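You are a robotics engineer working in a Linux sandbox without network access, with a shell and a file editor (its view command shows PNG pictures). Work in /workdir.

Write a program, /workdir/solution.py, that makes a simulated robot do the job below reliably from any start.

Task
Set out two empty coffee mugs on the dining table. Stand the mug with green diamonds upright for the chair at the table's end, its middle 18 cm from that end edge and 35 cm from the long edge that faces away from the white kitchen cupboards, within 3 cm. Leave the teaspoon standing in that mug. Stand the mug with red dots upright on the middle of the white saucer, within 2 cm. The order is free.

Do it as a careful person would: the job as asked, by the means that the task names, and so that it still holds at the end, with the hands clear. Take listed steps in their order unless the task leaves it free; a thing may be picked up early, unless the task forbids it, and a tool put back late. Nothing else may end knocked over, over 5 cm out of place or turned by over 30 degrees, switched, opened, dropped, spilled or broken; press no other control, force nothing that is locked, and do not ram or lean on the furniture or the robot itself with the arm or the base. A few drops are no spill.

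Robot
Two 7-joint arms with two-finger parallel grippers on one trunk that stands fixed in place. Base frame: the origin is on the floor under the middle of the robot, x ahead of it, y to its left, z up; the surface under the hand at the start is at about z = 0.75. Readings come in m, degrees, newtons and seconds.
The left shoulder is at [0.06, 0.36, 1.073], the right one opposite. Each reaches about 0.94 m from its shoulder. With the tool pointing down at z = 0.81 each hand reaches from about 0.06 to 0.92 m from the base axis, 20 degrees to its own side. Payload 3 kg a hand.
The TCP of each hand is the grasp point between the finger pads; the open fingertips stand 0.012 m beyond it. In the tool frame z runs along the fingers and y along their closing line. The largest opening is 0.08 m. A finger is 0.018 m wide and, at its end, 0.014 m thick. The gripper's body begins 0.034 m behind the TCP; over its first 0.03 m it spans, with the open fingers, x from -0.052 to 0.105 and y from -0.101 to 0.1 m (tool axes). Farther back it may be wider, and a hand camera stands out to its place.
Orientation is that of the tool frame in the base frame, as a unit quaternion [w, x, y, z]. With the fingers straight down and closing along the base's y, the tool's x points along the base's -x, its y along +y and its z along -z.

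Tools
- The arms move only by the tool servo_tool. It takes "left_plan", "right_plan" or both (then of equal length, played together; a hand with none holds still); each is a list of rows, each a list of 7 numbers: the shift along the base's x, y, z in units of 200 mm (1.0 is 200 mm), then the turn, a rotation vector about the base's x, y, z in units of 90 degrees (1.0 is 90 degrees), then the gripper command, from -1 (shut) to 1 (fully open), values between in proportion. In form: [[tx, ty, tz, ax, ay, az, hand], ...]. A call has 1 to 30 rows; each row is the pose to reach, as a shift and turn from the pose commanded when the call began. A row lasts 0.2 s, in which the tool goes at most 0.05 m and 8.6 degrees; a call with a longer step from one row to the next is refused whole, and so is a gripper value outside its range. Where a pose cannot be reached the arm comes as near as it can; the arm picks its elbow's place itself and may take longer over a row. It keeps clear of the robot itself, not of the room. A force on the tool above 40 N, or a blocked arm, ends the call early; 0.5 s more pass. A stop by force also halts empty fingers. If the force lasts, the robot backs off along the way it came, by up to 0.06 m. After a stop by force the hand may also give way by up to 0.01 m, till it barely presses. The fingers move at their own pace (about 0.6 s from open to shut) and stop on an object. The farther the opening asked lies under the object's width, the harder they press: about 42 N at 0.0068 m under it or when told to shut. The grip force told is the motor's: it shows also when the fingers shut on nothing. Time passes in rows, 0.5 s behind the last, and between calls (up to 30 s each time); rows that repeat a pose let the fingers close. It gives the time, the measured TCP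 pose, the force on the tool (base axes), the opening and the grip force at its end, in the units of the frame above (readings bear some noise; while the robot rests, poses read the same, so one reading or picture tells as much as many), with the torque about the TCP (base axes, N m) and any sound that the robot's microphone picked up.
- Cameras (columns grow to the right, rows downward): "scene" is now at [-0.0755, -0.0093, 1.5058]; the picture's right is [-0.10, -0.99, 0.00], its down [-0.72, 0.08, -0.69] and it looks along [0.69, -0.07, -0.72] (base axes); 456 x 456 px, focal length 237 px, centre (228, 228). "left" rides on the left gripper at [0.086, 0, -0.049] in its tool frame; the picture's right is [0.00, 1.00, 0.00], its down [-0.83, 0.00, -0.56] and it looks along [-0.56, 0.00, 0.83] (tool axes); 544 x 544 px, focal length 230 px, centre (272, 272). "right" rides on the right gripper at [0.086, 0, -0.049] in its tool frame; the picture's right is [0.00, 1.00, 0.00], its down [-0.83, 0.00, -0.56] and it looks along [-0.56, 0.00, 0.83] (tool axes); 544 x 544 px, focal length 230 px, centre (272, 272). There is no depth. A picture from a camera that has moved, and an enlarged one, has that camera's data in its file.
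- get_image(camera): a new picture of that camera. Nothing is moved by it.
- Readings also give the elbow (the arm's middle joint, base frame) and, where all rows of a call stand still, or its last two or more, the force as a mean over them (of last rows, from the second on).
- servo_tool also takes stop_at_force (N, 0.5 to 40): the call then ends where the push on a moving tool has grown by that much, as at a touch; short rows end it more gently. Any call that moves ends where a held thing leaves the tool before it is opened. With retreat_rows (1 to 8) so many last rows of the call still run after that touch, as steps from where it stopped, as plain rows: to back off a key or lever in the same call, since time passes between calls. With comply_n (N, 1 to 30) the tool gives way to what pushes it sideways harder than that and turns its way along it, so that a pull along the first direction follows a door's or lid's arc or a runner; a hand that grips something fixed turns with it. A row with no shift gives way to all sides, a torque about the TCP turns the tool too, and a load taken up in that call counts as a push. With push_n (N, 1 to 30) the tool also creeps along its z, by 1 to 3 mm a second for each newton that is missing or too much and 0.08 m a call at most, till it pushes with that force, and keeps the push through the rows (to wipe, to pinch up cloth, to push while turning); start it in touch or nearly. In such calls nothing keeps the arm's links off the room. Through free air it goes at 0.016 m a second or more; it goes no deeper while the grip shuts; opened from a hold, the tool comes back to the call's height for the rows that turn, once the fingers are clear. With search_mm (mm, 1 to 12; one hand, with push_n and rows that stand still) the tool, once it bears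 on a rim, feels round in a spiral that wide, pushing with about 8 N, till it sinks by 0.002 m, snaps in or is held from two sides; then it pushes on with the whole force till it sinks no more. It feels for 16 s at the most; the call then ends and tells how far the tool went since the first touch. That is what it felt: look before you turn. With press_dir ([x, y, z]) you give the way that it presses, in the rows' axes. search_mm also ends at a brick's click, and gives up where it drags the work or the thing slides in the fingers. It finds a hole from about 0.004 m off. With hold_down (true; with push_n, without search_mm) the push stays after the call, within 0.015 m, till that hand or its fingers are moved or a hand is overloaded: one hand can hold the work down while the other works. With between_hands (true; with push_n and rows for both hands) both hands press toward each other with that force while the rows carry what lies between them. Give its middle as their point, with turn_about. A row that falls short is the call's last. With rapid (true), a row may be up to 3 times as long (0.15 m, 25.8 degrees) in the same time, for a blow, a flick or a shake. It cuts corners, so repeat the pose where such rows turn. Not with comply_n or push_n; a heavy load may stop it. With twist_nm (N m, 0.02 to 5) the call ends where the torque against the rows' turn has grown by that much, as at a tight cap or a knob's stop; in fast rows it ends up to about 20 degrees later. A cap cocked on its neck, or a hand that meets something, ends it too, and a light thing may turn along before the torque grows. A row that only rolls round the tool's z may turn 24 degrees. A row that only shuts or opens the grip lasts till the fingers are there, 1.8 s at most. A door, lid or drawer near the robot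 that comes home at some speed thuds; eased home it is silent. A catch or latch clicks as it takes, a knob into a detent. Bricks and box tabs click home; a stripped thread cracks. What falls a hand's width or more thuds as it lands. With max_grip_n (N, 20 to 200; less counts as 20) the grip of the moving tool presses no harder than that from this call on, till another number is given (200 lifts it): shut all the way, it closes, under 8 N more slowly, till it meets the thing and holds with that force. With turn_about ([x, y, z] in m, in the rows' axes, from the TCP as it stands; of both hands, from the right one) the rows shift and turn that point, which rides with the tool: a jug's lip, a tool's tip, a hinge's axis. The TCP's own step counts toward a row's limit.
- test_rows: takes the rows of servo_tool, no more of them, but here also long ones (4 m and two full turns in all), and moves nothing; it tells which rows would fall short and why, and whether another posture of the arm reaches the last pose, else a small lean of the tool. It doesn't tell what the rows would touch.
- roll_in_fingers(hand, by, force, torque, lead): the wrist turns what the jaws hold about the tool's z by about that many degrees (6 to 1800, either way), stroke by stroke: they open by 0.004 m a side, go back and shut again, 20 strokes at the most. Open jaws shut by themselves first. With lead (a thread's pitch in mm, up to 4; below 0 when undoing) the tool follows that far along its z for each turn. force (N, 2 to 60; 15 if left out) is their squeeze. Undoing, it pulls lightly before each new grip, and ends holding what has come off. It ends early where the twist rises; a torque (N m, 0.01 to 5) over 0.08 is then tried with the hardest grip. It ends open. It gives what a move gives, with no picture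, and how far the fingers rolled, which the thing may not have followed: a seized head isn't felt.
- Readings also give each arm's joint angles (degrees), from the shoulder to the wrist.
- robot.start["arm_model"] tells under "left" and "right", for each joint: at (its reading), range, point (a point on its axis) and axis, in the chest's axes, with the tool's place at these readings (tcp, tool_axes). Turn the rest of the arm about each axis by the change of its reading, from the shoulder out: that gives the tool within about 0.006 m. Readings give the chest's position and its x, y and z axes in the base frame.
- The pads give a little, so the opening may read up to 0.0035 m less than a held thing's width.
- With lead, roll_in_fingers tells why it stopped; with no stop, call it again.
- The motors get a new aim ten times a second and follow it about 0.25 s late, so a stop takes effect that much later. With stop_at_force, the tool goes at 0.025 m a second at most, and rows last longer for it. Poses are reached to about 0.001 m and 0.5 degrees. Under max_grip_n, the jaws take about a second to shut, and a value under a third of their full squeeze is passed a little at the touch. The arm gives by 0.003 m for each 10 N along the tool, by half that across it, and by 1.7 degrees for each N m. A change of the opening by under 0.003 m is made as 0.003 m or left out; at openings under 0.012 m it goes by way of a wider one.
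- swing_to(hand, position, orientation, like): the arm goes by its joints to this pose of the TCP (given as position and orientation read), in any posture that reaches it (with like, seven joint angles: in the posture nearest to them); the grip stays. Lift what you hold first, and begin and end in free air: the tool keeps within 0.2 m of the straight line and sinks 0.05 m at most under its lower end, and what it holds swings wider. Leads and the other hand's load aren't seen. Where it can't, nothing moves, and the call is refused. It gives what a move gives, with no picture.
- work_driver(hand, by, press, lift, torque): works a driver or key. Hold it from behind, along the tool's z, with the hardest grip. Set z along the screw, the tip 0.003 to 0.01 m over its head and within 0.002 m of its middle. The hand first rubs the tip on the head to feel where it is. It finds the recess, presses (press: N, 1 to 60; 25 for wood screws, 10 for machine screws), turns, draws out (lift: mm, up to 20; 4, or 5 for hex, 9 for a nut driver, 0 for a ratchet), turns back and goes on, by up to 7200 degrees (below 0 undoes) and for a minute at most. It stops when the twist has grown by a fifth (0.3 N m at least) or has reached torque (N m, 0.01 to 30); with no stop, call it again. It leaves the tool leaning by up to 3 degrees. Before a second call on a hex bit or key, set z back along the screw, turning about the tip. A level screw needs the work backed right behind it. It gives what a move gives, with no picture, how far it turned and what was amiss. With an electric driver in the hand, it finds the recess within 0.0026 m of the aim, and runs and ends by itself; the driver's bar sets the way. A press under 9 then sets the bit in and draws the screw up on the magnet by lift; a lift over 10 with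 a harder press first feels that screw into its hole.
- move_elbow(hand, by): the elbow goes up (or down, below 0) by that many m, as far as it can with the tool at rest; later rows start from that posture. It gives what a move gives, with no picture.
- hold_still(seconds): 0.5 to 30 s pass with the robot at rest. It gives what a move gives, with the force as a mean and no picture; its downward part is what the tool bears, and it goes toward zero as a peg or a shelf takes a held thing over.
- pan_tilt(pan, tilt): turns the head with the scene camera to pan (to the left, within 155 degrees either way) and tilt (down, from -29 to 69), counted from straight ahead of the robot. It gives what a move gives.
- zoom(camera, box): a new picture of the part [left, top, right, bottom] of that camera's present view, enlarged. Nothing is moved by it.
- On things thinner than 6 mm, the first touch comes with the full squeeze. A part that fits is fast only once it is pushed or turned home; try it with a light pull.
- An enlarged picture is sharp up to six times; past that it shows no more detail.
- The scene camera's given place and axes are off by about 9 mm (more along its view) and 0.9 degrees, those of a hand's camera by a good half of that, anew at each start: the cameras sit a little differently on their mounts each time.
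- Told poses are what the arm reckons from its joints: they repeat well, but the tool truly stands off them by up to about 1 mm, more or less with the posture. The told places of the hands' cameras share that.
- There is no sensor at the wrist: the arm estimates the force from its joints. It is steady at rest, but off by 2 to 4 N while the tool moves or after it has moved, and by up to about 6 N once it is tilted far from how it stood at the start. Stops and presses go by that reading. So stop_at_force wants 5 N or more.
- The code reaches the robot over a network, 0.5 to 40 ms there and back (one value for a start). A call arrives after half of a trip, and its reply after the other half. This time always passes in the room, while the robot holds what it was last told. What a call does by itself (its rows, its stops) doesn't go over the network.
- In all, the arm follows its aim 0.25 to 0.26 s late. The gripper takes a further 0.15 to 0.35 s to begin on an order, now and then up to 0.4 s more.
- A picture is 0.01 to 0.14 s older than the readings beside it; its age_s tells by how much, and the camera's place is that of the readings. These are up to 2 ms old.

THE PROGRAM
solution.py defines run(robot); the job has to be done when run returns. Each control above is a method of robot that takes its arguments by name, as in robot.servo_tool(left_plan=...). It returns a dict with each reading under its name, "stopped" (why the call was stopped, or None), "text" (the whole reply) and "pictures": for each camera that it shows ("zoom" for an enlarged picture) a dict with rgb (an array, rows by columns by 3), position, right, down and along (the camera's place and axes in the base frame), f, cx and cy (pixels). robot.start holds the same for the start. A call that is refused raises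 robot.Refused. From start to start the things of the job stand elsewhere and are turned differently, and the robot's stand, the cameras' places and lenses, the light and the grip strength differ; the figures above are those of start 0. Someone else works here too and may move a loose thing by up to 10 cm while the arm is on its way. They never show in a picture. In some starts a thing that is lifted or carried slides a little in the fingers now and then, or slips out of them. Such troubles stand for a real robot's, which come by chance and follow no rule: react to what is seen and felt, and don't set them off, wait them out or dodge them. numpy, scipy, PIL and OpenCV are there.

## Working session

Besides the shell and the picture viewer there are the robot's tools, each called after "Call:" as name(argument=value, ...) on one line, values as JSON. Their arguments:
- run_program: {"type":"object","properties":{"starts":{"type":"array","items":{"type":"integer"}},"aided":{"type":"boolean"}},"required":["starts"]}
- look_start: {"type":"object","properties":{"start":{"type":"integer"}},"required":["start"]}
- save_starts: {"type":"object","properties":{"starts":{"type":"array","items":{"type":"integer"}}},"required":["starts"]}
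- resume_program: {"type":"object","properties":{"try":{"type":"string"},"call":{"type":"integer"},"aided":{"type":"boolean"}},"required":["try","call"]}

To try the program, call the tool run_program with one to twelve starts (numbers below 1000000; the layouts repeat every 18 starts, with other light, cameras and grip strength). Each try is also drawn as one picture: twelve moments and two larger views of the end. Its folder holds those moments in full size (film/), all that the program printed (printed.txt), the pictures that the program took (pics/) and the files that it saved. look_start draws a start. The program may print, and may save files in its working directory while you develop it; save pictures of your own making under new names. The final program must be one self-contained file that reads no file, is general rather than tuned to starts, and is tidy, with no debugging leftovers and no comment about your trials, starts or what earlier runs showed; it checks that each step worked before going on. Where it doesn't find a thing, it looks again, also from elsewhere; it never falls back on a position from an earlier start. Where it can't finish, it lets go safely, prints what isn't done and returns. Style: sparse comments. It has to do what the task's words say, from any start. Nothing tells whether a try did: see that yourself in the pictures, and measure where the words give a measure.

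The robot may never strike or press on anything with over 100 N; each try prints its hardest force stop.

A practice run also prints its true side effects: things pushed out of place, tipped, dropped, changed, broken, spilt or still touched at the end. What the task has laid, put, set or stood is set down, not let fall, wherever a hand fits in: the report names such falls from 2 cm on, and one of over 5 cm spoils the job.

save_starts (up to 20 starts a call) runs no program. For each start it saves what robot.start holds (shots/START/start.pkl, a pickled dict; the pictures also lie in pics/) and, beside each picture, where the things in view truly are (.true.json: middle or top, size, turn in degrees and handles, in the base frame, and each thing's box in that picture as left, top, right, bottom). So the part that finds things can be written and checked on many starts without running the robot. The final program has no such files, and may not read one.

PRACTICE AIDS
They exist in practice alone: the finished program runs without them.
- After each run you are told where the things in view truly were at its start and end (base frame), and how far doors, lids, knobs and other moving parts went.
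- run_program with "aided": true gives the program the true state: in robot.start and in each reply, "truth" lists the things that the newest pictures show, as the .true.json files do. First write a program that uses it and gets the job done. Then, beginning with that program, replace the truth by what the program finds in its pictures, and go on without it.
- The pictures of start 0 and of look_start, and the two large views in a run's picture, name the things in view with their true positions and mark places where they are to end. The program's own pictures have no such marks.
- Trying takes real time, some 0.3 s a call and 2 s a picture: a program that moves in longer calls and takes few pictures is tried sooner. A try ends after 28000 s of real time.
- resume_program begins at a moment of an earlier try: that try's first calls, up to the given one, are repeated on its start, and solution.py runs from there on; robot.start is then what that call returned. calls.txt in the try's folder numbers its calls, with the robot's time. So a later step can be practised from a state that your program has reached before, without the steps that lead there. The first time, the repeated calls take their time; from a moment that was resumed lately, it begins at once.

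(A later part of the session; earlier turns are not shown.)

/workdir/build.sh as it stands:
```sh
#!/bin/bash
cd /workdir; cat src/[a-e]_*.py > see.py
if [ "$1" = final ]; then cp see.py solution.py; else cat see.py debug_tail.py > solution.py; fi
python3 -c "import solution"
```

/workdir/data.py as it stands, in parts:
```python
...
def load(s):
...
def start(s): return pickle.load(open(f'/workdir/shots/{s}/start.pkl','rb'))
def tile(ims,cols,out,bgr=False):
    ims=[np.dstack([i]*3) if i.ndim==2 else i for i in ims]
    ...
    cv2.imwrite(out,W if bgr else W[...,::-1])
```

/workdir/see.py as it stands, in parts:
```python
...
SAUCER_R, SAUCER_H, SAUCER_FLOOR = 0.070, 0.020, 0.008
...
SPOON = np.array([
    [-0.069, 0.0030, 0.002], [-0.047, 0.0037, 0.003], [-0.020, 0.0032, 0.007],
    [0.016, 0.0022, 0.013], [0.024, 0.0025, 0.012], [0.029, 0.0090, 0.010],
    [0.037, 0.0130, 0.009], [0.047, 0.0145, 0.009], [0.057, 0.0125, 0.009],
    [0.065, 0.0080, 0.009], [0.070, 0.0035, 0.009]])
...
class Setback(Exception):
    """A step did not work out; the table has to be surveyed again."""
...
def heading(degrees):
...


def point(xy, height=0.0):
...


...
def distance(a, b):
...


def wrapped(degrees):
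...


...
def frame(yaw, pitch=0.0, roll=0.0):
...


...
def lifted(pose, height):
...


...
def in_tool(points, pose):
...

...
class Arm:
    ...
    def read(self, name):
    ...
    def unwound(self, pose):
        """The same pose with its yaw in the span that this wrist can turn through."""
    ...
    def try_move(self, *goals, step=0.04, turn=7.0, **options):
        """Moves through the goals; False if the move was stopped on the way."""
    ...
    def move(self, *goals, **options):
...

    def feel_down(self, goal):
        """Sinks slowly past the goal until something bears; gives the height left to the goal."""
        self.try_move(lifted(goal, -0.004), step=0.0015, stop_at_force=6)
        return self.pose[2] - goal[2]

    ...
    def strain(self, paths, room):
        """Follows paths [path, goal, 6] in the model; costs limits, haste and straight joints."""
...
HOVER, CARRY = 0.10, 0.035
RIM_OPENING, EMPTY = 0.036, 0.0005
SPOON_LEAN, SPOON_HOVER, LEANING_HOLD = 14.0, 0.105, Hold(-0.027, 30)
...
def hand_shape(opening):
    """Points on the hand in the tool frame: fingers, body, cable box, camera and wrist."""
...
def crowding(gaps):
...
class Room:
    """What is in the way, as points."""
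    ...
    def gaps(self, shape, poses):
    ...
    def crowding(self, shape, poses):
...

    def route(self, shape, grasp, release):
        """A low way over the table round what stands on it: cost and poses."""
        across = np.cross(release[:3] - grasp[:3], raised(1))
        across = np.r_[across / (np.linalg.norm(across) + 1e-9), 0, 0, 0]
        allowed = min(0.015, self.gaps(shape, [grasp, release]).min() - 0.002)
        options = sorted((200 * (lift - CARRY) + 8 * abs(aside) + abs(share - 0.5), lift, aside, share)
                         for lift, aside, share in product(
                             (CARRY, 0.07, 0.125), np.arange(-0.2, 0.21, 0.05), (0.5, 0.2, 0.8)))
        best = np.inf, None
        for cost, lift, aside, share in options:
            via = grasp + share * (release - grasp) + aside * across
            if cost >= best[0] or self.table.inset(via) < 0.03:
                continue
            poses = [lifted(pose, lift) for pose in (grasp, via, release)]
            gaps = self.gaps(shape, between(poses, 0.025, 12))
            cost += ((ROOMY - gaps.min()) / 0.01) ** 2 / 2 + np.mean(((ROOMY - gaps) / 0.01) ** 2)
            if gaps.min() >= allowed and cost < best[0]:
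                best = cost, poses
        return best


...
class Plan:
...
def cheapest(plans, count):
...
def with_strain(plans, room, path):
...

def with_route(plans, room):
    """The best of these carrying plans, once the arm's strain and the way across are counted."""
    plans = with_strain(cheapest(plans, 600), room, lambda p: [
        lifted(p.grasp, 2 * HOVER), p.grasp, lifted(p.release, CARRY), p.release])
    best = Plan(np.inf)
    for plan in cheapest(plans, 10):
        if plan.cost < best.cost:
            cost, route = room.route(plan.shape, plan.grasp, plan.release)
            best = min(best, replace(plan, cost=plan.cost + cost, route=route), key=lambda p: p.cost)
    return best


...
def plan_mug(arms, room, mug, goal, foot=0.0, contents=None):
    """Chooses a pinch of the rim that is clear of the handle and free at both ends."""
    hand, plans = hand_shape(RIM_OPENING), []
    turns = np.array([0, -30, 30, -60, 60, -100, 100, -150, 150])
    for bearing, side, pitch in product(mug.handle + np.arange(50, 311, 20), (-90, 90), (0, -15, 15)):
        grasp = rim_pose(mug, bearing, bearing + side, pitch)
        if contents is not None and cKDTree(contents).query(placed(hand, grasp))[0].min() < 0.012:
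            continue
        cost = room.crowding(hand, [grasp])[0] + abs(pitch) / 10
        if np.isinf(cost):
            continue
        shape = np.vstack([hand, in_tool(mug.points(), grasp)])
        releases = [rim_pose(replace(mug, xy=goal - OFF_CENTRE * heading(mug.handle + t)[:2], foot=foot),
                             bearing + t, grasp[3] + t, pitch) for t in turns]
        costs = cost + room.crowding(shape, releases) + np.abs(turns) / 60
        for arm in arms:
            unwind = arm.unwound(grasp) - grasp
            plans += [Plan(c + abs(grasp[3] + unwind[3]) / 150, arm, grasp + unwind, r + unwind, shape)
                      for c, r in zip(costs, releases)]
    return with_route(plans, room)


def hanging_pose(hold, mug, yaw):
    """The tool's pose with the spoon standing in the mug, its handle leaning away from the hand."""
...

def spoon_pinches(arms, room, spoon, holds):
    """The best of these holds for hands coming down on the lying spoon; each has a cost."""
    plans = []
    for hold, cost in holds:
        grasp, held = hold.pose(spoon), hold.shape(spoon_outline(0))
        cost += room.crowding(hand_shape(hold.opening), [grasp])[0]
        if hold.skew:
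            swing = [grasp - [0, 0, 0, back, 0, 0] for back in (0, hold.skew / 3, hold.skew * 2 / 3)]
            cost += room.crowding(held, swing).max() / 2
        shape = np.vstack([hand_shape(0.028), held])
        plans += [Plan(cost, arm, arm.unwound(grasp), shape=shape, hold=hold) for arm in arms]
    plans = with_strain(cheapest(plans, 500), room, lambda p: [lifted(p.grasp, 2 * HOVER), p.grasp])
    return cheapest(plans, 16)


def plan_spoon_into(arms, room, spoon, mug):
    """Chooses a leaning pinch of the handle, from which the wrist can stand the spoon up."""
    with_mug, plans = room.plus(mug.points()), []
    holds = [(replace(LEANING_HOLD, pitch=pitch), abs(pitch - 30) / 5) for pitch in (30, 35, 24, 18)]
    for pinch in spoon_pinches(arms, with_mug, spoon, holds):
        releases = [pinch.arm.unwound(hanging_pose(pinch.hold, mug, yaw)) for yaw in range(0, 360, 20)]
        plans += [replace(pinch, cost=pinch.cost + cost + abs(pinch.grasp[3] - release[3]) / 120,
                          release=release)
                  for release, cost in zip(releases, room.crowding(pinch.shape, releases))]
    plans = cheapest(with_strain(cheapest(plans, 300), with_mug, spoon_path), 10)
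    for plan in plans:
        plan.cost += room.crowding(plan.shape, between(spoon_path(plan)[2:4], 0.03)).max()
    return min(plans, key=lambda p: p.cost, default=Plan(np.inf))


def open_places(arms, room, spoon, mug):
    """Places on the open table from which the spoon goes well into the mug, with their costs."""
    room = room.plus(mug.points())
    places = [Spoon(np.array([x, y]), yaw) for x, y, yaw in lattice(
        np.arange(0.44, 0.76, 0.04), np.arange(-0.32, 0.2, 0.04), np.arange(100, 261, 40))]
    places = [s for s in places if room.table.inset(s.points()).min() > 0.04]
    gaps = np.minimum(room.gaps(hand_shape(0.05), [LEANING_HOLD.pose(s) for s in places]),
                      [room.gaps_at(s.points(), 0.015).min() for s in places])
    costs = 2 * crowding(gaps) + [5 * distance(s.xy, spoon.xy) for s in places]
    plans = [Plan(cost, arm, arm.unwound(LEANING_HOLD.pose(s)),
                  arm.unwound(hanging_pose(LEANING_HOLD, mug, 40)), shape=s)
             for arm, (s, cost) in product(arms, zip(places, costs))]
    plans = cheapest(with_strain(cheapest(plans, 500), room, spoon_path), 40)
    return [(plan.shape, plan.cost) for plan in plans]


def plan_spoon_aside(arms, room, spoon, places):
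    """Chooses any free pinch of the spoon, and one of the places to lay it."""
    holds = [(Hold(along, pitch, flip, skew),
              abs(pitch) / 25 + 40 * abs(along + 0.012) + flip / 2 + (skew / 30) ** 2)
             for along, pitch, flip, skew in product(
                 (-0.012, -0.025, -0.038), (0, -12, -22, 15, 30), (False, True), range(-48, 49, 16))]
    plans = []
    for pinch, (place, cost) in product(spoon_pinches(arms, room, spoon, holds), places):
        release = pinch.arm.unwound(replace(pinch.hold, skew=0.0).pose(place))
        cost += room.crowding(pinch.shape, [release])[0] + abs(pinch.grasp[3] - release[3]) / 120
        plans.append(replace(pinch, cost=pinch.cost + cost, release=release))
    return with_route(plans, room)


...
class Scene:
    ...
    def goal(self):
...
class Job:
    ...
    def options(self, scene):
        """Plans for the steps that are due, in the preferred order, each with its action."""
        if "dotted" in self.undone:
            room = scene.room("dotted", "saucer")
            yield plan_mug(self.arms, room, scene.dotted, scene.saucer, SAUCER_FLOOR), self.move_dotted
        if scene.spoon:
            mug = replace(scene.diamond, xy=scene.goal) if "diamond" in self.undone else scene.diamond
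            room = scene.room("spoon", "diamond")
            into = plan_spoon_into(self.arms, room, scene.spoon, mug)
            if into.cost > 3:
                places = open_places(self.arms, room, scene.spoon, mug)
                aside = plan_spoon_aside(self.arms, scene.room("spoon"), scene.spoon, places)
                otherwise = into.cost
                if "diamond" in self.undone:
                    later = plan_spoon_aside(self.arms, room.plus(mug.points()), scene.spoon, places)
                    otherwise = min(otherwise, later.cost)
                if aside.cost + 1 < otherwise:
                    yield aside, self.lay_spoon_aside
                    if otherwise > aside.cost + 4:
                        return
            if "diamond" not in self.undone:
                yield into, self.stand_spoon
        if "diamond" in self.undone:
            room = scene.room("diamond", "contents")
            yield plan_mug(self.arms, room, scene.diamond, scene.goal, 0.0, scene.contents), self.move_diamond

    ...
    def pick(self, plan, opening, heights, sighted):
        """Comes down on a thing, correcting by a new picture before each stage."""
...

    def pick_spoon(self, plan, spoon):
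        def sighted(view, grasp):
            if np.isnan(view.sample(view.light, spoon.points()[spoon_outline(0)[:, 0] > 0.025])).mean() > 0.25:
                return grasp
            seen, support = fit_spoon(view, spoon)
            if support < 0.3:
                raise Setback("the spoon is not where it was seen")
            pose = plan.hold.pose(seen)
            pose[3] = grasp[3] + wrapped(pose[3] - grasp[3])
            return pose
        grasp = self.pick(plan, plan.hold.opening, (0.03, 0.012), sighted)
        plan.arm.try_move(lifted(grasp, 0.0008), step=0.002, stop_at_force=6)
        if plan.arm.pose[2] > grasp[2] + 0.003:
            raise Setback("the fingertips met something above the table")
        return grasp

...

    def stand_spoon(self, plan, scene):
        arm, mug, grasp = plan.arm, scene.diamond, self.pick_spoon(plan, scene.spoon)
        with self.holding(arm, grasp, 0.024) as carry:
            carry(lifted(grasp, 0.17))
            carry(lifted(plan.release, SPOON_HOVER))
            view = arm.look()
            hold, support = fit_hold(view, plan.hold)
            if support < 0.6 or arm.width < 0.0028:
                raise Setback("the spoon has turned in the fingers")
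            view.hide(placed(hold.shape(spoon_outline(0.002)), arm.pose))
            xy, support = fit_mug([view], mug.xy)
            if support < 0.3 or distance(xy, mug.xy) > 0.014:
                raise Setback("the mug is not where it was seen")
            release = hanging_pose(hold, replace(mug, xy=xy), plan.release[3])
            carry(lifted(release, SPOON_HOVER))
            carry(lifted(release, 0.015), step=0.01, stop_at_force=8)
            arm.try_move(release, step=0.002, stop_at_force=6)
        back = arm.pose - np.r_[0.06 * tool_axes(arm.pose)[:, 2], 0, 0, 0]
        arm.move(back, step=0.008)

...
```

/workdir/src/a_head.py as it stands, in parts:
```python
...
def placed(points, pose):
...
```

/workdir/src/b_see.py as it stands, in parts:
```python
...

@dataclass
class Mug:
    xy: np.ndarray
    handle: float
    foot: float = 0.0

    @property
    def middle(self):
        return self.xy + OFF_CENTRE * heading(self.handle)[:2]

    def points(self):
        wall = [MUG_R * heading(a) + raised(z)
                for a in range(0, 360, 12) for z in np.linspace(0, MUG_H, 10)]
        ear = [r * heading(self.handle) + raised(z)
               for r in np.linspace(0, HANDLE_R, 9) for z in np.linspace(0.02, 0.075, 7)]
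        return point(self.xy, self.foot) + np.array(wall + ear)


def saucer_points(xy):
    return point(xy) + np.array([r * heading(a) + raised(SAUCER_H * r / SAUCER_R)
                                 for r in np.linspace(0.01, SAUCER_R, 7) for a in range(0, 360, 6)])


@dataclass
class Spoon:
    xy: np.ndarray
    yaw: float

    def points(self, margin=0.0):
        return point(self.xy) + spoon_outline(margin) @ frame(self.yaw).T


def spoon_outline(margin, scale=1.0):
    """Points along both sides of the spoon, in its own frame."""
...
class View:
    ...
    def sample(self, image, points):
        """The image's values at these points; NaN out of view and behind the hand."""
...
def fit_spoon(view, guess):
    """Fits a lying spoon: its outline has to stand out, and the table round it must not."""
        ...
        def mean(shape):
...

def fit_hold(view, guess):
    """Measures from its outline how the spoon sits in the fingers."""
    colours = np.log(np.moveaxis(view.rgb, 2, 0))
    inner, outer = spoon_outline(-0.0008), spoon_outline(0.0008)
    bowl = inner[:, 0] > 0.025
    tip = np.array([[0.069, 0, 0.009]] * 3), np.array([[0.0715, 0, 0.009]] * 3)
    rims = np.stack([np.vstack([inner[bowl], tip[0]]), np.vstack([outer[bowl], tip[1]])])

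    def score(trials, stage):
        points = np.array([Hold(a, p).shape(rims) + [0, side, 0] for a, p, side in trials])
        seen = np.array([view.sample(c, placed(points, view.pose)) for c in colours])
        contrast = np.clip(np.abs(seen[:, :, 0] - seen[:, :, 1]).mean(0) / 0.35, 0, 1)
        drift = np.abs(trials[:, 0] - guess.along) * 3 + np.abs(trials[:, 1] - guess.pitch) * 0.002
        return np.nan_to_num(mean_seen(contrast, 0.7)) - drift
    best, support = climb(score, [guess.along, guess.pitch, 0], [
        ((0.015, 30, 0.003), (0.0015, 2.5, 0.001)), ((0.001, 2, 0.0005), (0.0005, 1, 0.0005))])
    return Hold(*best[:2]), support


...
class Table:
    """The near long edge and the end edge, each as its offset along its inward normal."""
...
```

View /tmp/m.png

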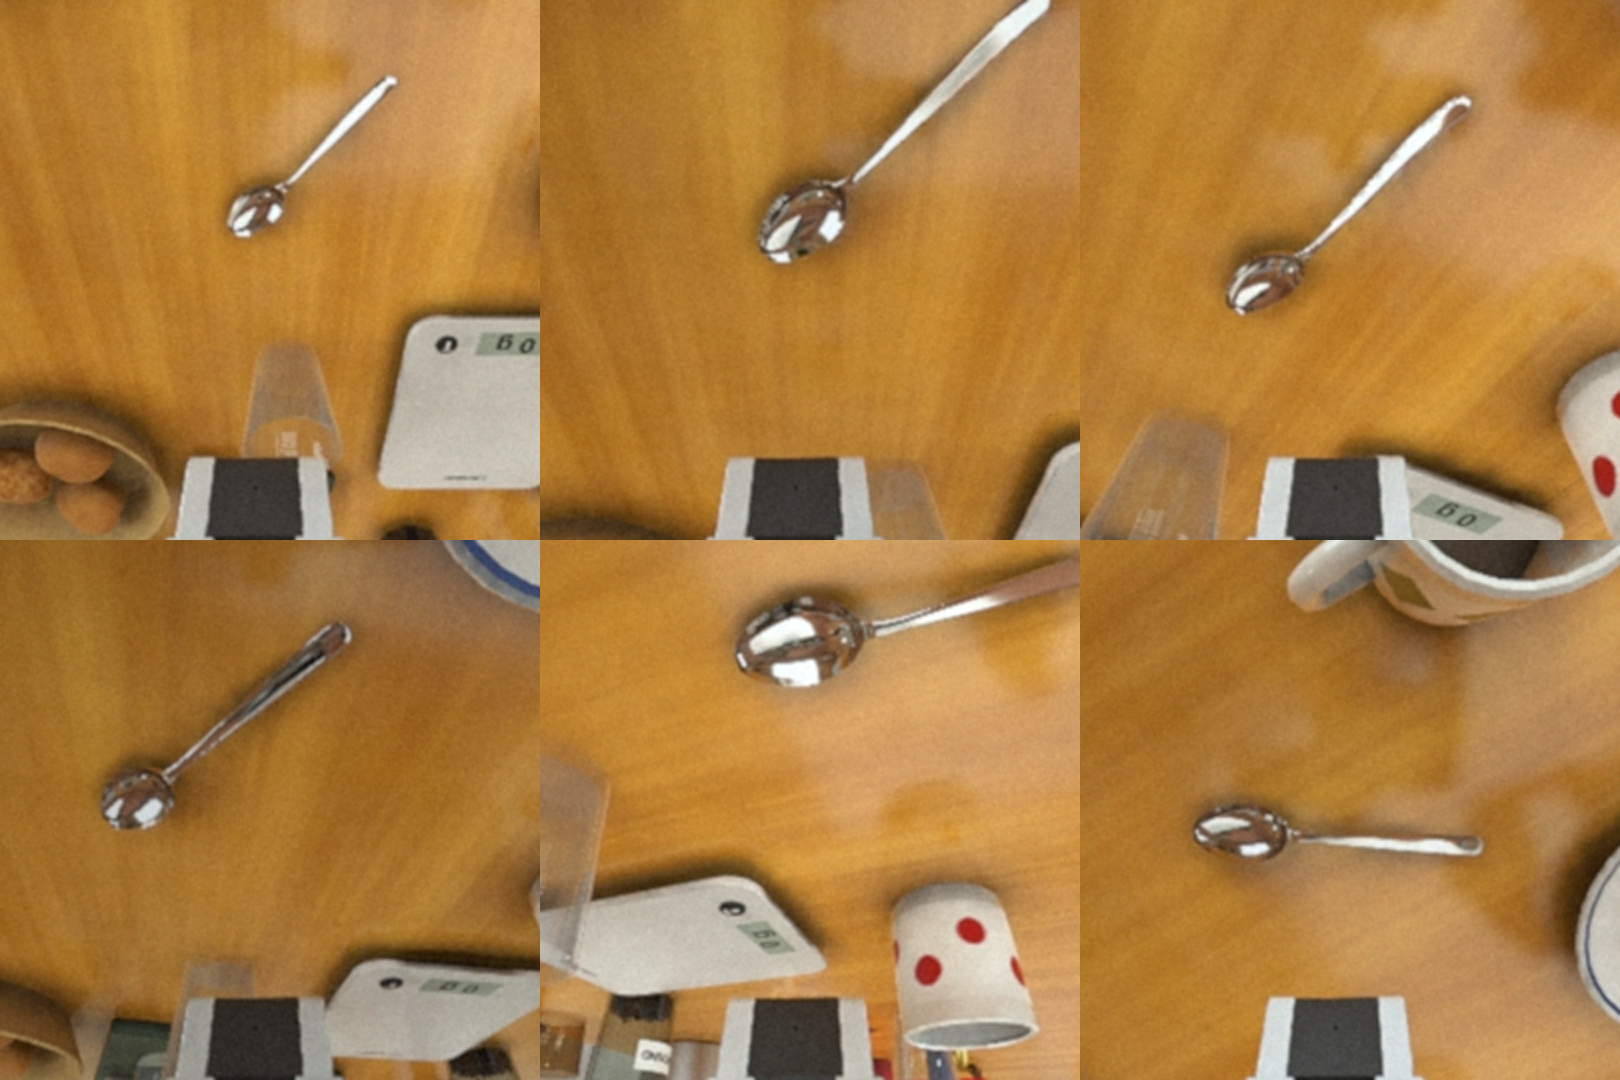

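```bash
cd /workdir && cp -r src /tmp/src_v12 && python3 - <<'E'
import re
def sub(path, a, b, n=1):
    s=open(path).read(); assert s.count(a)>=1, (path,a); open(path,'w').write(s.replace(a,b))
P='src/b_see.py'
s=open(P).read()
i=s.index('@dataclass\nclass Hold:'); j=s.index('def fit_hold')
s=s[:i]+'''@dataclass
class Hold:
    """A pinch of the spoon's handle: where along it, and how far the fingers lean to its end."""
    along: float
    pitch: float

    def pose(self, spoon):
        """The tool's pose with its fingertips on the table and its camera over the bowl."""
        lean = np.radians(abs(self.pitch))
        height = 0.012 * np.cos(lean) + 0.009 * np.sin(lean)
        return np.array([*point(spoon.xy, height) + self.along * heading(spoon.yaw),
                         spoon.yaw + 180, self.pitch, 0])

    def shape(self, points):
        """Points of the held spoon's frame in the tool's."""
        return in_tool(point((0, 0)) + points, self.pose(Spoon(np.zeros(2), 0.0)))


@dataclass
class Touch:
    """Shut fingertips resting on the spoon: where along it, and the hand's turn and lean."""
    along: float
    turn: float
    pitch: float

    def pose(self, spoon):
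        lean, yaw = np.radians(self.pitch), spoon.yaw + self.turn
        spot = point(spoon.xy, np.interp(self.along, SPOON[:, 0], SPOON[:, 2]))
        tip = frame(yaw, self.pitch) @ [0.009 * np.sign(lean), 0, -0.012]
        return np.array([*spot + self.along * heading(spoon.yaw) - tip, yaw, self.pitch, 0])


'''+s[j:]
open(P,'w').write(s)

P='src/d_plan.py'
s=open(P).read()
s=s.replace('RIM_OPENING, EMPTY = 0.036, 0.0005','RIM_OPENING, SPOON_OPENING, EMPTY = 0.036, 0.028, 0.0005')
s=s.replace('def route(self, shape, grasp, release):','def route(self, shape, grasp, release, lifts):')
s=s.replace('''        options = sorted((200 * (lift - CARRY) + 8 * abs(aside) + abs(share - 0.5), lift, aside, share)
                         for lift, aside, share in product(
                             (CARRY, 0.07, 0.125), np.arange(-0.2, 0.21, 0.05), (0.5, 0.2, 0.8)))''',
'''        options = sorted(
            (200 * (lift - lifts[0]) + 8 * abs(aside) + abs(share - 0.5), lift, aside, share)
            for lift, aside, share in product(lifts, np.arange(-0.2, 0.21, 0.025), (0.5, 0.2, 0.8)))''')
s=s.replace('''def with_route(plans, room):''','''def with_route(plans, room, lifts):''')
s=s.replace('room.route(plan.shape, plan.grasp, plan.release)','room.route(plan.shape, plan.grasp, plan.release, lifts)')
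s=s.replace('''                      for c, r in zip(costs, releases)]
    return with_route(plans, room)''','''                      for c, r in zip(costs, releases)]
    return with_route(plans, room, (CARRY, 0.07, 0.125))''')
i=s.index('def spoon_pinches'); j=s.index('def plan_spoon_into')
s=s[:i]+'''def spoon_approaches(arms, room, spoon, holds, opening):
    """The best of these holds for hands coming down on the lying spoon; each has a cost."""
    hand, plans = hand_shape(opening), []
    for hold, cost in holds:
        grasp = hold.pose(spoon)
        cost += room.crowding(hand, [grasp])[0]
        shape = np.vstack([hand, in_tool(spoon.points(), grasp)])
        plans += [Plan(cost, arm, arm.unwound(grasp), shape=shape, hold=hold) for arm in arms]
    plans = with_strain(cheapest(plans, 500), room, lambda p: [lifted(p.grasp, 2 * HOVER), p.grasp])
    return cheapest(plans, 24)


'''+s[j:]
s=s.replace('spoon_pinches(arms, with_mug, spoon, holds)','spoon_approaches(arms, with_mug, spoon, holds, SPOON_OPENING)')
s=s.replace('hanging_pose(LEANING_HOLD, mug, 40)','hanging_pose(LEANING_HOLD, mug, -80 * arm.outward)')
i=s.index('def plan_spoon_aside')
s=s[:i]+'''def plan_spoon_aside(arms, room, spoon, places):
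    """Chooses a free touch on the spoon, and one of the places to slide it to."""
    touches = [(Touch(along, turn, pitch), cost + abs(pitch) / 15 * (1 + abs(heading(turn)[1])))
               for (along, cost), turn, pitch in product(
                   ((0.047, 0), (-0.005, 1), (-0.035, 1.5)), range(0, 360, 15), (0, -15, 15))]
    plans = []
    for touch, (place, cost) in product(spoon_approaches(arms, room, spoon, touches, 0.0), places):
        release = touch.arm.unwound(touch.hold.pose(place))
        cost += room.crowding(touch.shape, [release])[0] + abs(touch.grasp[3] - release[3]) / 90
        plans.append(replace(touch, cost=touch.cost + cost, release=release))
    return with_route(plans, room, (0.0,))
'''
open(P,'w').write(s)

P='src/e_job.py'
s=open(P).read()
i=s.index('    def pick_spoon'); j=s.index('    def stand_spoon')
s=s[:i]+'''    def reach_spoon(self, plan, spoon, opening):
        def sighted(view, grasp):
            bowl = spoon.points()[spoon_outline(0)[:, 0] > 0.025]
            if np.isnan(view.sample(view.light, bowl)).mean() > 0.25:
                return grasp
            seen, support = fit_spoon(view, spoon)
            if support < 0.3:
                raise Setback("the spoon is not where it was seen")
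            pose = plan.hold.pose(seen)
            pose[3] = grasp[3] + wrapped(pose[3] - grasp[3])
            return pose
        return self.pick(plan, opening, (0.03, 0.012), sighted)

    def slide_spoon(self, plan, scene):
        arm, touch = plan.arm, self.reach_spoon(plan, scene.spoon, 0.0)
        if abs(arm.feel_down(touch, 0.007)) > 0.006:
            raise Setback("the fingertips did not meet the spoon")
        for pose in plan.route[1:]:
            arm.move(np.r_[pose[:2], arm.pose[2], pose[3:]], step=0.008, turn=4,
                     push_n=4, press_dir=[0, 0, -1])

'''+s[j:]
s=s.replace('''        arm, mug, grasp = plan.arm, scene.diamond, self.pick_spoon(plan, scene.spoon)
''','''        arm, mug, grasp = plan.arm, scene.diamond, self.reach_spoon(plan, scene.spoon, SPOON_OPENING)
        if arm.feel_down(grasp, -0.0008) > 0.003:
            raise Setback("the fingertips met something above the table")
''')
s=s.replace('self.lay_spoon_aside','self.slide_spoon')
open(P,'w').write(s)
sub('src/c_move.py','''    def feel_down(self, goal):
        """Sinks slowly past the goal until something bears; gives the height left to the goal."""
        self.try_move(lifted(goal, -0.004), step=0.0015, stop_at_force=6)''','''    def feel_down(self, goal, past=0.004):
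        """Sinks slowly past the goal until something bears; gives the height left to the goal."""
        self.try_move(lifted(goal, -past), step=0.0015, stop_at_force=6)''')
sub('debug_tail.py','lay_spoon_aside','slide_spoon')
E
./build.sh && python3 - <<'E'
from see import *
sp=Spoon(np.array([.7,0]),30.)
for pitch in(0,15,-15):
    yaw=70;along=0.047;lean=np.radians(abs(pitch))
    h = np.interp(along, SPOON[:, 0], SPOON[:, 2]) + 0.012*np.cos(lean) + 0.009*np.sin(lean)
    tip = 0.012*np.sin(np.radians(pitch)) - 0.009*np.sign(pitch)*np.cos(lean)
    print(np.array([*point(sp.xy, h) + along*heading(sp.yaw) + tip*heading(yaw), yaw, pitch, 0])-Touch(along,40,pitch).pose(sp))
E
cat > t_br.py <<'E'
import sys,time,pickle; from data import *; from see import *
np.set_printoptions(precision=2,suppress=True,linewidth=200)
class R: pass
def setup(s):
    r=R(); r.start=start(s); arms=[Arm(r,'left'),Arm(r,'right')]
    d=pickle.load(open(f'/tmp/scene{s}.pkl','rb')); T=Table(*d['T'])
    return arms,T,d['C'],d['sa'],Mug(*d['M'][0]),Mug(*d['M'][1]),Spoon(*d['q'])
def sh(p): return f"{p.cost:.1f} "+('' if p.arm is None else f"{p.arm.side[0]} y{p.grasp[3]:.0f}>{p.release[3]:.0f} p{p.grasp[4]:.0f} s{p.hold.along*1e3:.0f} t{getattr(p.hold,'turn','')} d{distance(p.grasp,p.release)*100:.0f}")
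if __name__=='__main__':
  for s in map(int,sys.argv[1:]):
    arms,T,C,sa,dia,dot,sp=setup(s); goal=T.spot(.35,.18); t=time.time()
    dot2=Mug(sa,dot.handle,SAUCER_FLOOR); fixed=[C,dot2.points(),saucer_points(sa)]; dia2=Mug(goal,dia.handle)
    pl=open_places(arms,Room(T,fixed),sp,dia2)
    c=plan_spoon_into(arms,Room(T,fixed),sp,dia2); x=''
    for m in(dia2,dia):
        room=Room(T,fixed+[m.points()]); d=plan_spoon_aside(arms,room,sp,pl); x+=' | '+sh(d)
        if d.arm: x+=f" gap {room.gaps(hand_shape(0),[d.grasp])[0]*1e3:.0f} st {d.arm.strain(np.array([[lifted(d.grasp,.2),d.grasp,d.release]]),room)[0]:.1f} ro {room.route(d.shape,d.grasp,d.release,(0,))[0]:.1f}"
    print(s,sp.xy,round(sp.yaw),'into',sh(c),'| place',round(pl[0][1],1),pl[0][0].xy,pl[0][0].yaw,x,round(time.time()-t),flush=True)
E
python3 t_br.py $(seq 0 17)
```

```text
[0. 0. 0. 0. 0. 0.]
[0. 0. 0. 0. 0. 0.]
[0. 0. 0. 0. 0. 0.]
0 [ 0.75 -0.03] 284 into inf  | place 3.9 [ 0.48 -0.24] 100.0  | inf  | inf  10
1 [ 0.68 -0.08] 326 into 9.2 r y146>120 p18 s-27 t d20 | place 0.6 [ 0.64 -0.2 ] 260.0  | 2.4 r y-4>-70 p0 s-5 t30 d12 gap 35 st 0.0 ro 0.0 | 1.6 r y10>-55 p0 s47 t45 d17 gap 31 st 0.0 ro 0.0 3
2 [0.67 0.03] 315 into 10.3 r y135>100 p18 s-27 t d22 | place 0.6 [ 0.64 -0.08] 260.0  | 1.2 l y0>-55 p0 s47 t45 d14 gap 33 st 0.0 ro 0.0 | 3.5 l y-45>-100 p0 s-5 t0 d7 gap 35 st 0.0 ro 0.0 3
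3 [ 0.77 -0.08] 79 into inf  | place 0.7 [ 0.64 -0.12] 260.0  | 10.2 r y49>150 p-15 s-5 t330 d26 gap 14 st 0.0 ro 0.7 | inf  7
4 [ 0.74 -0.05] 95 into inf  | place 1.3 [ 0.56 -0.24] 260.0  | 7.0 l y-10>-5 p-15 s47 t255 d24 gap 25 st 0.0 ro 1.4 | 10.2 r y-10>155 p-15 s47 t255 d23 gap 25 st 0.1 ro 1.8 10
5 [ 0.65 -0.05] 284 into 0.1 r y104>100 p30 s-27 t d18 | place 0.3 [ 0.6  -0.08] 260.0  | 0.5 l y-32>-55 p0 s47 t45 d7 gap 35 st 0.0 ro 0.0 | 1.2 l y-122>-185 p0 s47 t315 d15 gap 35 st 0.0 ro 0.0 4
6 [0.67 0.1 ] 294 into inf r y114>120 p18 s-27 t d28 | place 0.6 [ 0.6 -0. ] 260.0  | 2.0 l y-21>-55 p0 s-5 t45 d12 gap 35 st 0.0 ro 0.0 | 2.2 l y-36>-70 p0 s-5 t30 d9 gap 35 st 0.0 ro 0.0 3
7 [0.74 0.06] 271 into inf  | place 0.7 [ 0.68 -0.08] 260.0  | 1.2 l y1>-10 p0 s47 t90 d15 gap 35 st 0.3 ro 0.0 | 1.5 l y31>20 p0 s47 t120 d15 gap 30 st 0.3 ro 0.0 2
8 [ 0.62 -0.05] 81 into 9.5 l y-99>-80 p18 s-27 t d20 | place 0.3 [ 0.6  -0.08] 260.0  | 1.7 l y-219>-120 p0 s47 t60 d12 gap 35 st 0.0 ro 0.2 | 6.5 r y171>-10 p0 s47 t90 d21 gap 26 st 0.2 ro 2.4 9
9 [ 0.82 -0.01] 76 into inf  | place 1.4 [ 0.56 -0.08] 140.0  | 19.1 r y46>190 p-15 s-35 t330 d30 gap 9 st 0.2 ro 5.3 | inf  10
10 [ 0.78 -0.08] 271 into inf  | place 0.5 [ 0.68 -0.04] 100.0  | 3.7 r y-29>-40 p-15 s-5 t60 d13 gap 34 st 0.0 ro 0.0 | 4.1 r y-29>-40 p-15 s-5 t60 d8 gap 34 st 0.0 ro 0.0 2
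11 [ 0.7  -0.11] 180 into inf  | place 0.9 [ 0.56 -0.24] 260.0  | 1.7 l y-15>-15 p0 s47 t165 d24 gap 35 st 0.0 ro 0.5 | 10.3 r y15>-25 p0 s-35 t195 d22 gap 20 st 0.0 ro 2.5 7
12 [ 0.79 -0.  ] 98 into inf  | place 0.6 [ 0.68 -0.  ] 100.0  | 2.0 l y-82>-80 p-15 s47 t180 d11 gap 31 st 0.0 ro 0.2 | 2.0 l y-82>-80 p-15 s47 t180 d11 gap 31 st 0.0 ro 0.2 3
13 [0.7 0.1] 86 into inf  | place 1.7 [ 0.48 -0.12] 100.0  | 13.0 l y-34>-20 p0 s-5 t240 d31 gap 13 st 0.0 ro 5.2 | 10.5 r y176>230 p15 s-5 t90 d12 gap 21 st 0.0 ro 1.2 12
14 [0.7  0.09] 226 into inf  | place 0.7 [ 0.64 -0.04] 260.0  | 1.1 l y-74>-40 p0 s47 t60 d15 gap 35 st 0.0 ro 0.0 | 1.4 r y16>-30 p0 s47 t150 d21 gap 35 st 0.0 ro 0.0 3
15 [ 0.76 -0.11] 172 into inf  | place 0.5 [ 0.68 -0.16] 260.0  | 0.9 r y142>150 p0 s47 t330 d16 gap 35 st 0.0 ro 0.0 | 3.6 r y52>140 p0 s47 t240 d25 gap 31 st 0.0 ro 1.3 5
16 [ 0.72 -0.04] 73 into 7.9 r y-107>80 p30 s-27 t d18 | place 0.7 [ 0.64 -0.16] 260.0  | 2.3 r y-32>75 p0 s47 t255 d21 gap 33 st 0.0 ro 0.3 | 2.3 r y-32>75 p0 s47 t255 d21 gap 33 st 0.0 ro 0.3 5
17 [0.69 0.06] 50 into 4.9 r y230>100 p18 s-27 t d25 | place 0.5 [ 0.64 -0.04] 260.0  | 1.8 l y-160>-70 p0 s47 t150 d19 gap 35 st 0.0 ro 0.0 | 1.9 l y-130>-80 p0 s47 t180 d10 gap 35 st 0.0 ro 0.0 3
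```

```bash
cd /workdir && cat > t_map.py <<'E'
from t_br import *
def px(p): return (int((0.35-p[1])*700),int((1.0-p[0])*700))
def draw(clouds,places=(),plan=None):
    im=np.zeros((460,520,3),np.uint8)
    P=np.vstack(clouds); P=P[np.argsort(P[:,2])]
    col=cv2.applyColorMap(np.clip((P[:,2]-.75)/0.2*255+30,0,255).astype(np.uint8)[:,None],cv2.COLORMAP_JET)[:,0]
    for p,c in zip(P,col): cv2.circle(im,px(p),2,c.tolist(),-1)
    for s,c in places:
        b=point(s.xy)+0.02*heading(s.yaw); cv2.line(im,px(s.xy),px(b),(255,255,255) if c<3 else (120,120,120),1); cv2.circle(im,px(s.xy),2,(255,255,255))
    if plan and plan.arm:
        for pose in plan.route:
            for p in placed(plan.shape,pose): cv2.circle(im,px(p),0,(255,0,255))
    return im
if __name__=='__main__':
  o=[]
  for s in map(int,sys.argv[1:]):
    arms,T,C,sa,dia,dot,sp=setup(s); goal=T.spot(.35,.18)
    dot2=Mug(sa,dot.handle,SAUCER_FLOOR); fixed=[C,dot2.points(),saucer_points(sa)]; dia2=Mug(goal,dia.handle)
    pl=open_places(arms,Room(T,fixed),sp,dia2)
    d=plan_spoon_aside(arms,Room(T,fixed+[dia2.points()]),sp,pl)
    o.append(draw(fixed+[dia2.points(),sp.points()],pl,d))
  tile(o,3,'/tmp/m.png',True)
E
python3 t_map.py 0 3 4 9 13 11
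```

```text
(no output)
```

View /tmp/m.png

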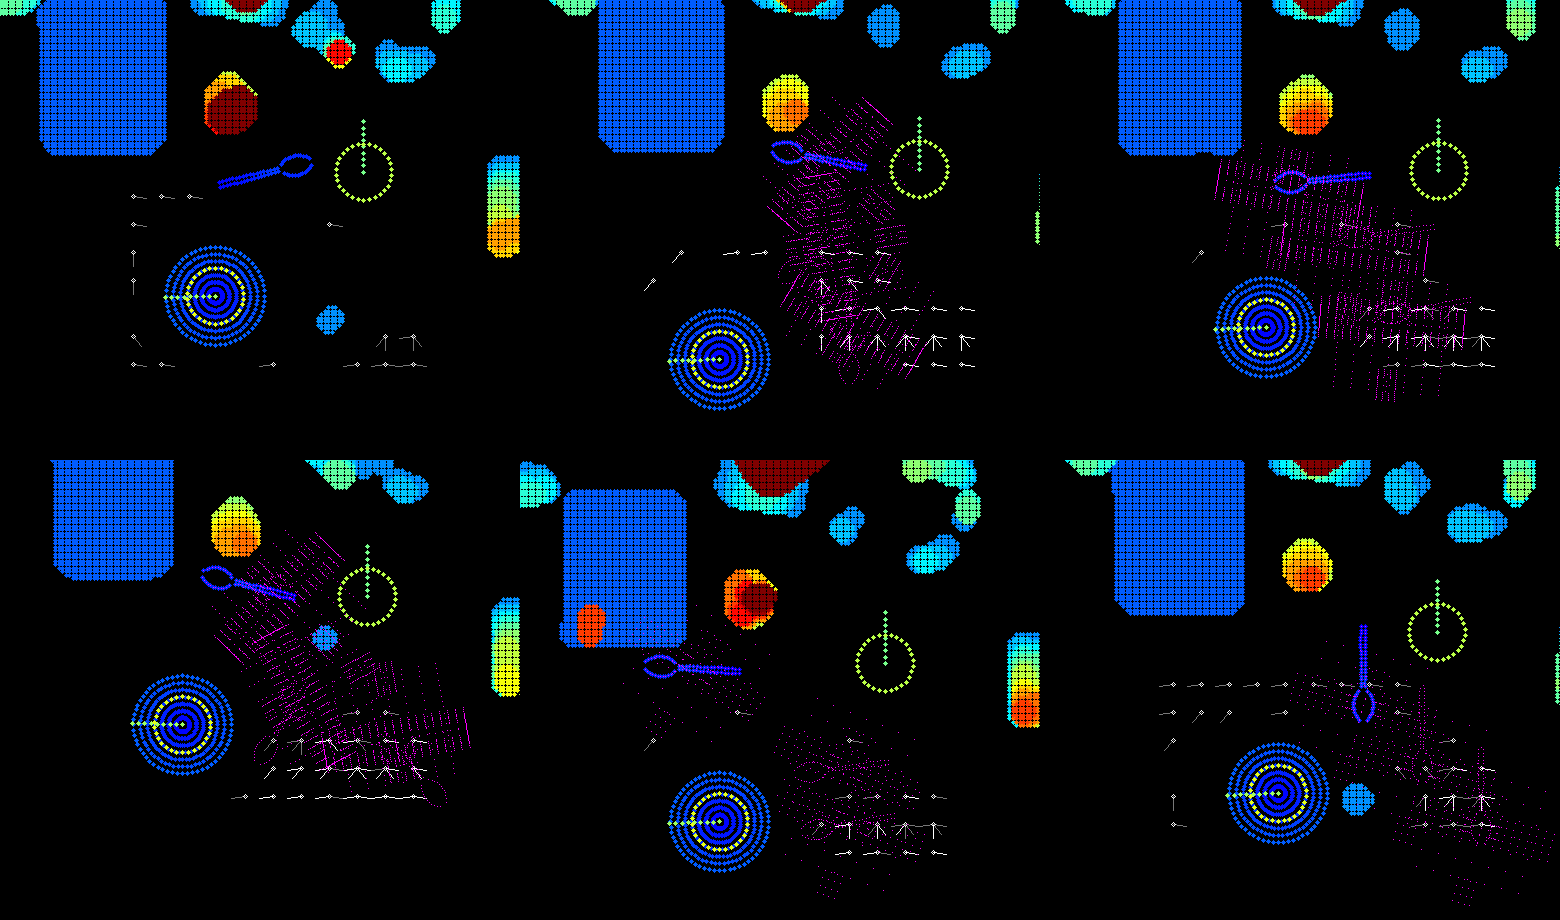

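```bash
cd /workdir && python3 - <<'E'
P='src/d_plan.py'
s=open(P).read()
s=s.replace("range(0, 360, 15), (0, -15, 15))]","range(0, 360, 15), (0, -15, -22, 15, 30))]")
s=s.replace("cheapest(plans, 500), room, lambda p: [lifted(p.grasp, 2 * HOVER), p.grasp]","cheapest(plans, 500), room, lambda p: [lifted(p.grasp, 2 * HOVER), p.grasp]")
open(P,'w').write(s)
E
./build.sh; python3 t_br.py 0 3 4 9 13 12 10; cat > /tmp/t1.py <<'E'
import sys; sys.path.insert(0,'/workdir')
from t_br import *
for s in (0,3,9,13):
    arms,T,C,sa,dia,dot,sp=setup(s); goal=T.spot(.35,.18)
    dot2=Mug(sa,dot.handle,SAUCER_FLOOR); fixed=[C,dot2.points(),saucer_points(sa)]; dia2=Mug(goal,dia.handle)
    for m in (dia2,dia):
        room=Room(T,fixed+[m.points()])
        touches=[(Touch(a,t,p),0) for a,t,p in product((0.047,-0.005,-0.035),range(0,360,15),(0,-15,-22,15,30))]
        print(s,[ (p.arm.side[0],round(p.cost,1),int(p.grasp[3]),p.hold.pitch,p.hold.along) for p in spoon_approaches(arms,room,sp,touches,0.0)[:6]])
E
python3 /tmp/t1.py
```

```text
0 [ 0.75 -0.03] 284 into inf  | place 3.9 [ 0.48 -0.24] 100.0  | inf  | inf  11
3 [ 0.77 -0.08] 79 into inf  | place 0.7 [ 0.64 -0.12] 260.0  | 10.2 r y49>150 p-15 s-5 t330 d26 gap 14 st 0.0 ro 0.7 | inf  8
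4 [ 0.74 -0.05] 95 into inf  | place 1.3 [ 0.56 -0.24] 260.0  | 7.0 l y-10>-5 p-15 s47 t255 d24 gap 25 st 0.0 ro 1.4 | 9.4 r y65>150 p-22 s-35 t330 d27 gap 35 st 0.1 ro 2.9 11
9 [ 0.82 -0.01] 76 into inf  | place 1.4 [ 0.56 -0.08] 140.0  | 19.1 r y46>190 p-15 s-35 t330 d30 gap 9 st 0.2 ro 5.3 | inf  12
13 [0.7 0.1] 86 into inf  | place 1.7 [ 0.48 -0.12] 100.0  | 13.0 l y-184>-50 p15 s-5 t90 d34 gap 21 st 0.1 ro 4.6 | 10.5 r y176>230 p15 s-5 t90 d12 gap 21 st 0.0 ro 1.2 13
12 [ 0.79 -0.  ] 98 into inf  | place 0.6 [ 0.68 -0.  ] 100.0  | 2.0 l y-82>-80 p-15 s47 t180 d11 gap 31 st 0.0 ro 0.2 | 2.0 l y-82>-80 p-15 s47 t180 d11 gap 31 st 0.0 ro 0.2 3
10 [ 0.78 -0.08] 271 into inf  | place 0.5 [ 0.68 -0.04] 100.0  | 3.7 r y-29>-40 p-15 s-5 t60 d13 gap 34 st 0.0 ro 0.0 | 4.1 r y-29>-40 p-15 s-5 t60 d8 gap 34 st 0.0 ro 0.0 2
0 [('l', np.float64(2.5), 14, -15, -0.035), ('r', np.float64(2.5), 14, -15, -0.035), ('l', np.float64(3.0), 44, -22, -0.035), ('r', np.float64(3.4), 59, -22, -0.005), ('r', np.float64(3.5), 164, 30, -0.005), ('l', np.float64(3.6), 44, -22, -0.005)]
0 [('r', np.float64(0.0), 44, -15, 0.047), ('r', np.float64(0.0), 59, -15, 0.047), ('r', np.float64(0.0), 74, -22, 0.047), ('r', np.float64(0.0), -90, 30, 0.047), ('r', np.float64(0.0), 29, -15, 0.047), ('r', np.float64(0.0), 59, -22, 0.047)]
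3 [('r', np.float64(3.5), 48, -22, -0.005), ('r', np.float64(4.3), 33, -15, -0.005), ('r', np.float64(4.6), 48, -15, -0.005), ('r', np.float64(5.2), 48, -15, -0.035), ('r', np.float64(5.8), 48, 0, -0.035), ('r', np.float64(6.6), -86, 30, -0.005)]
3 [('r', np.float64(2.9), 63, -15, -0.035), ('r', np.float64(2.9), 183, 15, -0.035), ('r', np.float64(3.2), 78, -15, -0.005), ('r', np.float64(3.4), 78, -22, -0.005), ('r', np.float64(3.9), 3, -15, -0.005), ('r', np.float64(4.5), 3, -22, -0.005)]
9 [('r', np.float64(6.6), 150, 30, -0.035), ('r', np.float64(6.7), 15, -22, -0.005), ('r', np.float64(6.8), 0, -22, -0.005), ('r', np.float64(7.2), 45, -15, -0.035), ('r', np.float64(7.6), 150, 30, -0.005), ('l', np.float64(8.8), 0, -22, -0.005)]
9 [('r', np.float64(4.7), -14, -15, -0.035), ('r', np.float64(4.7), 165, 15, -0.035), ('r', np.float64(7.1), 0, -22, -0.005), ('r', np.float64(7.4), 60, -15, -0.035), ('l', np.float64(8.8), 0, -22, -0.005)]
13 [('r', np.float64(0.1), -18, -22, -0.035), ('r', np.float64(0.3), -3, -22, -0.035), ('l', np.float64(0.8), -153, 30, -0.035), ('r', np.float64(0.9), -33, -22, -0.005), ('r', np.float64(1.0), -33, -15, -0.005), ('r', np.float64(1.0), 11, -22, -0.035)]
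13 [('r', np.float64(0.1), -18, -22, -0.035), ('r', np.float64(0.3), -3, -22, -0.035), ('l', np.float64(0.8), -153, 30, -0.035), ('r', np.float64(0.9), -33, -22, -0.005), ('r', np.float64(1.0), -33, -15, -0.005), ('r', np.float64(1.0), 11, -22, -0.035)]
```

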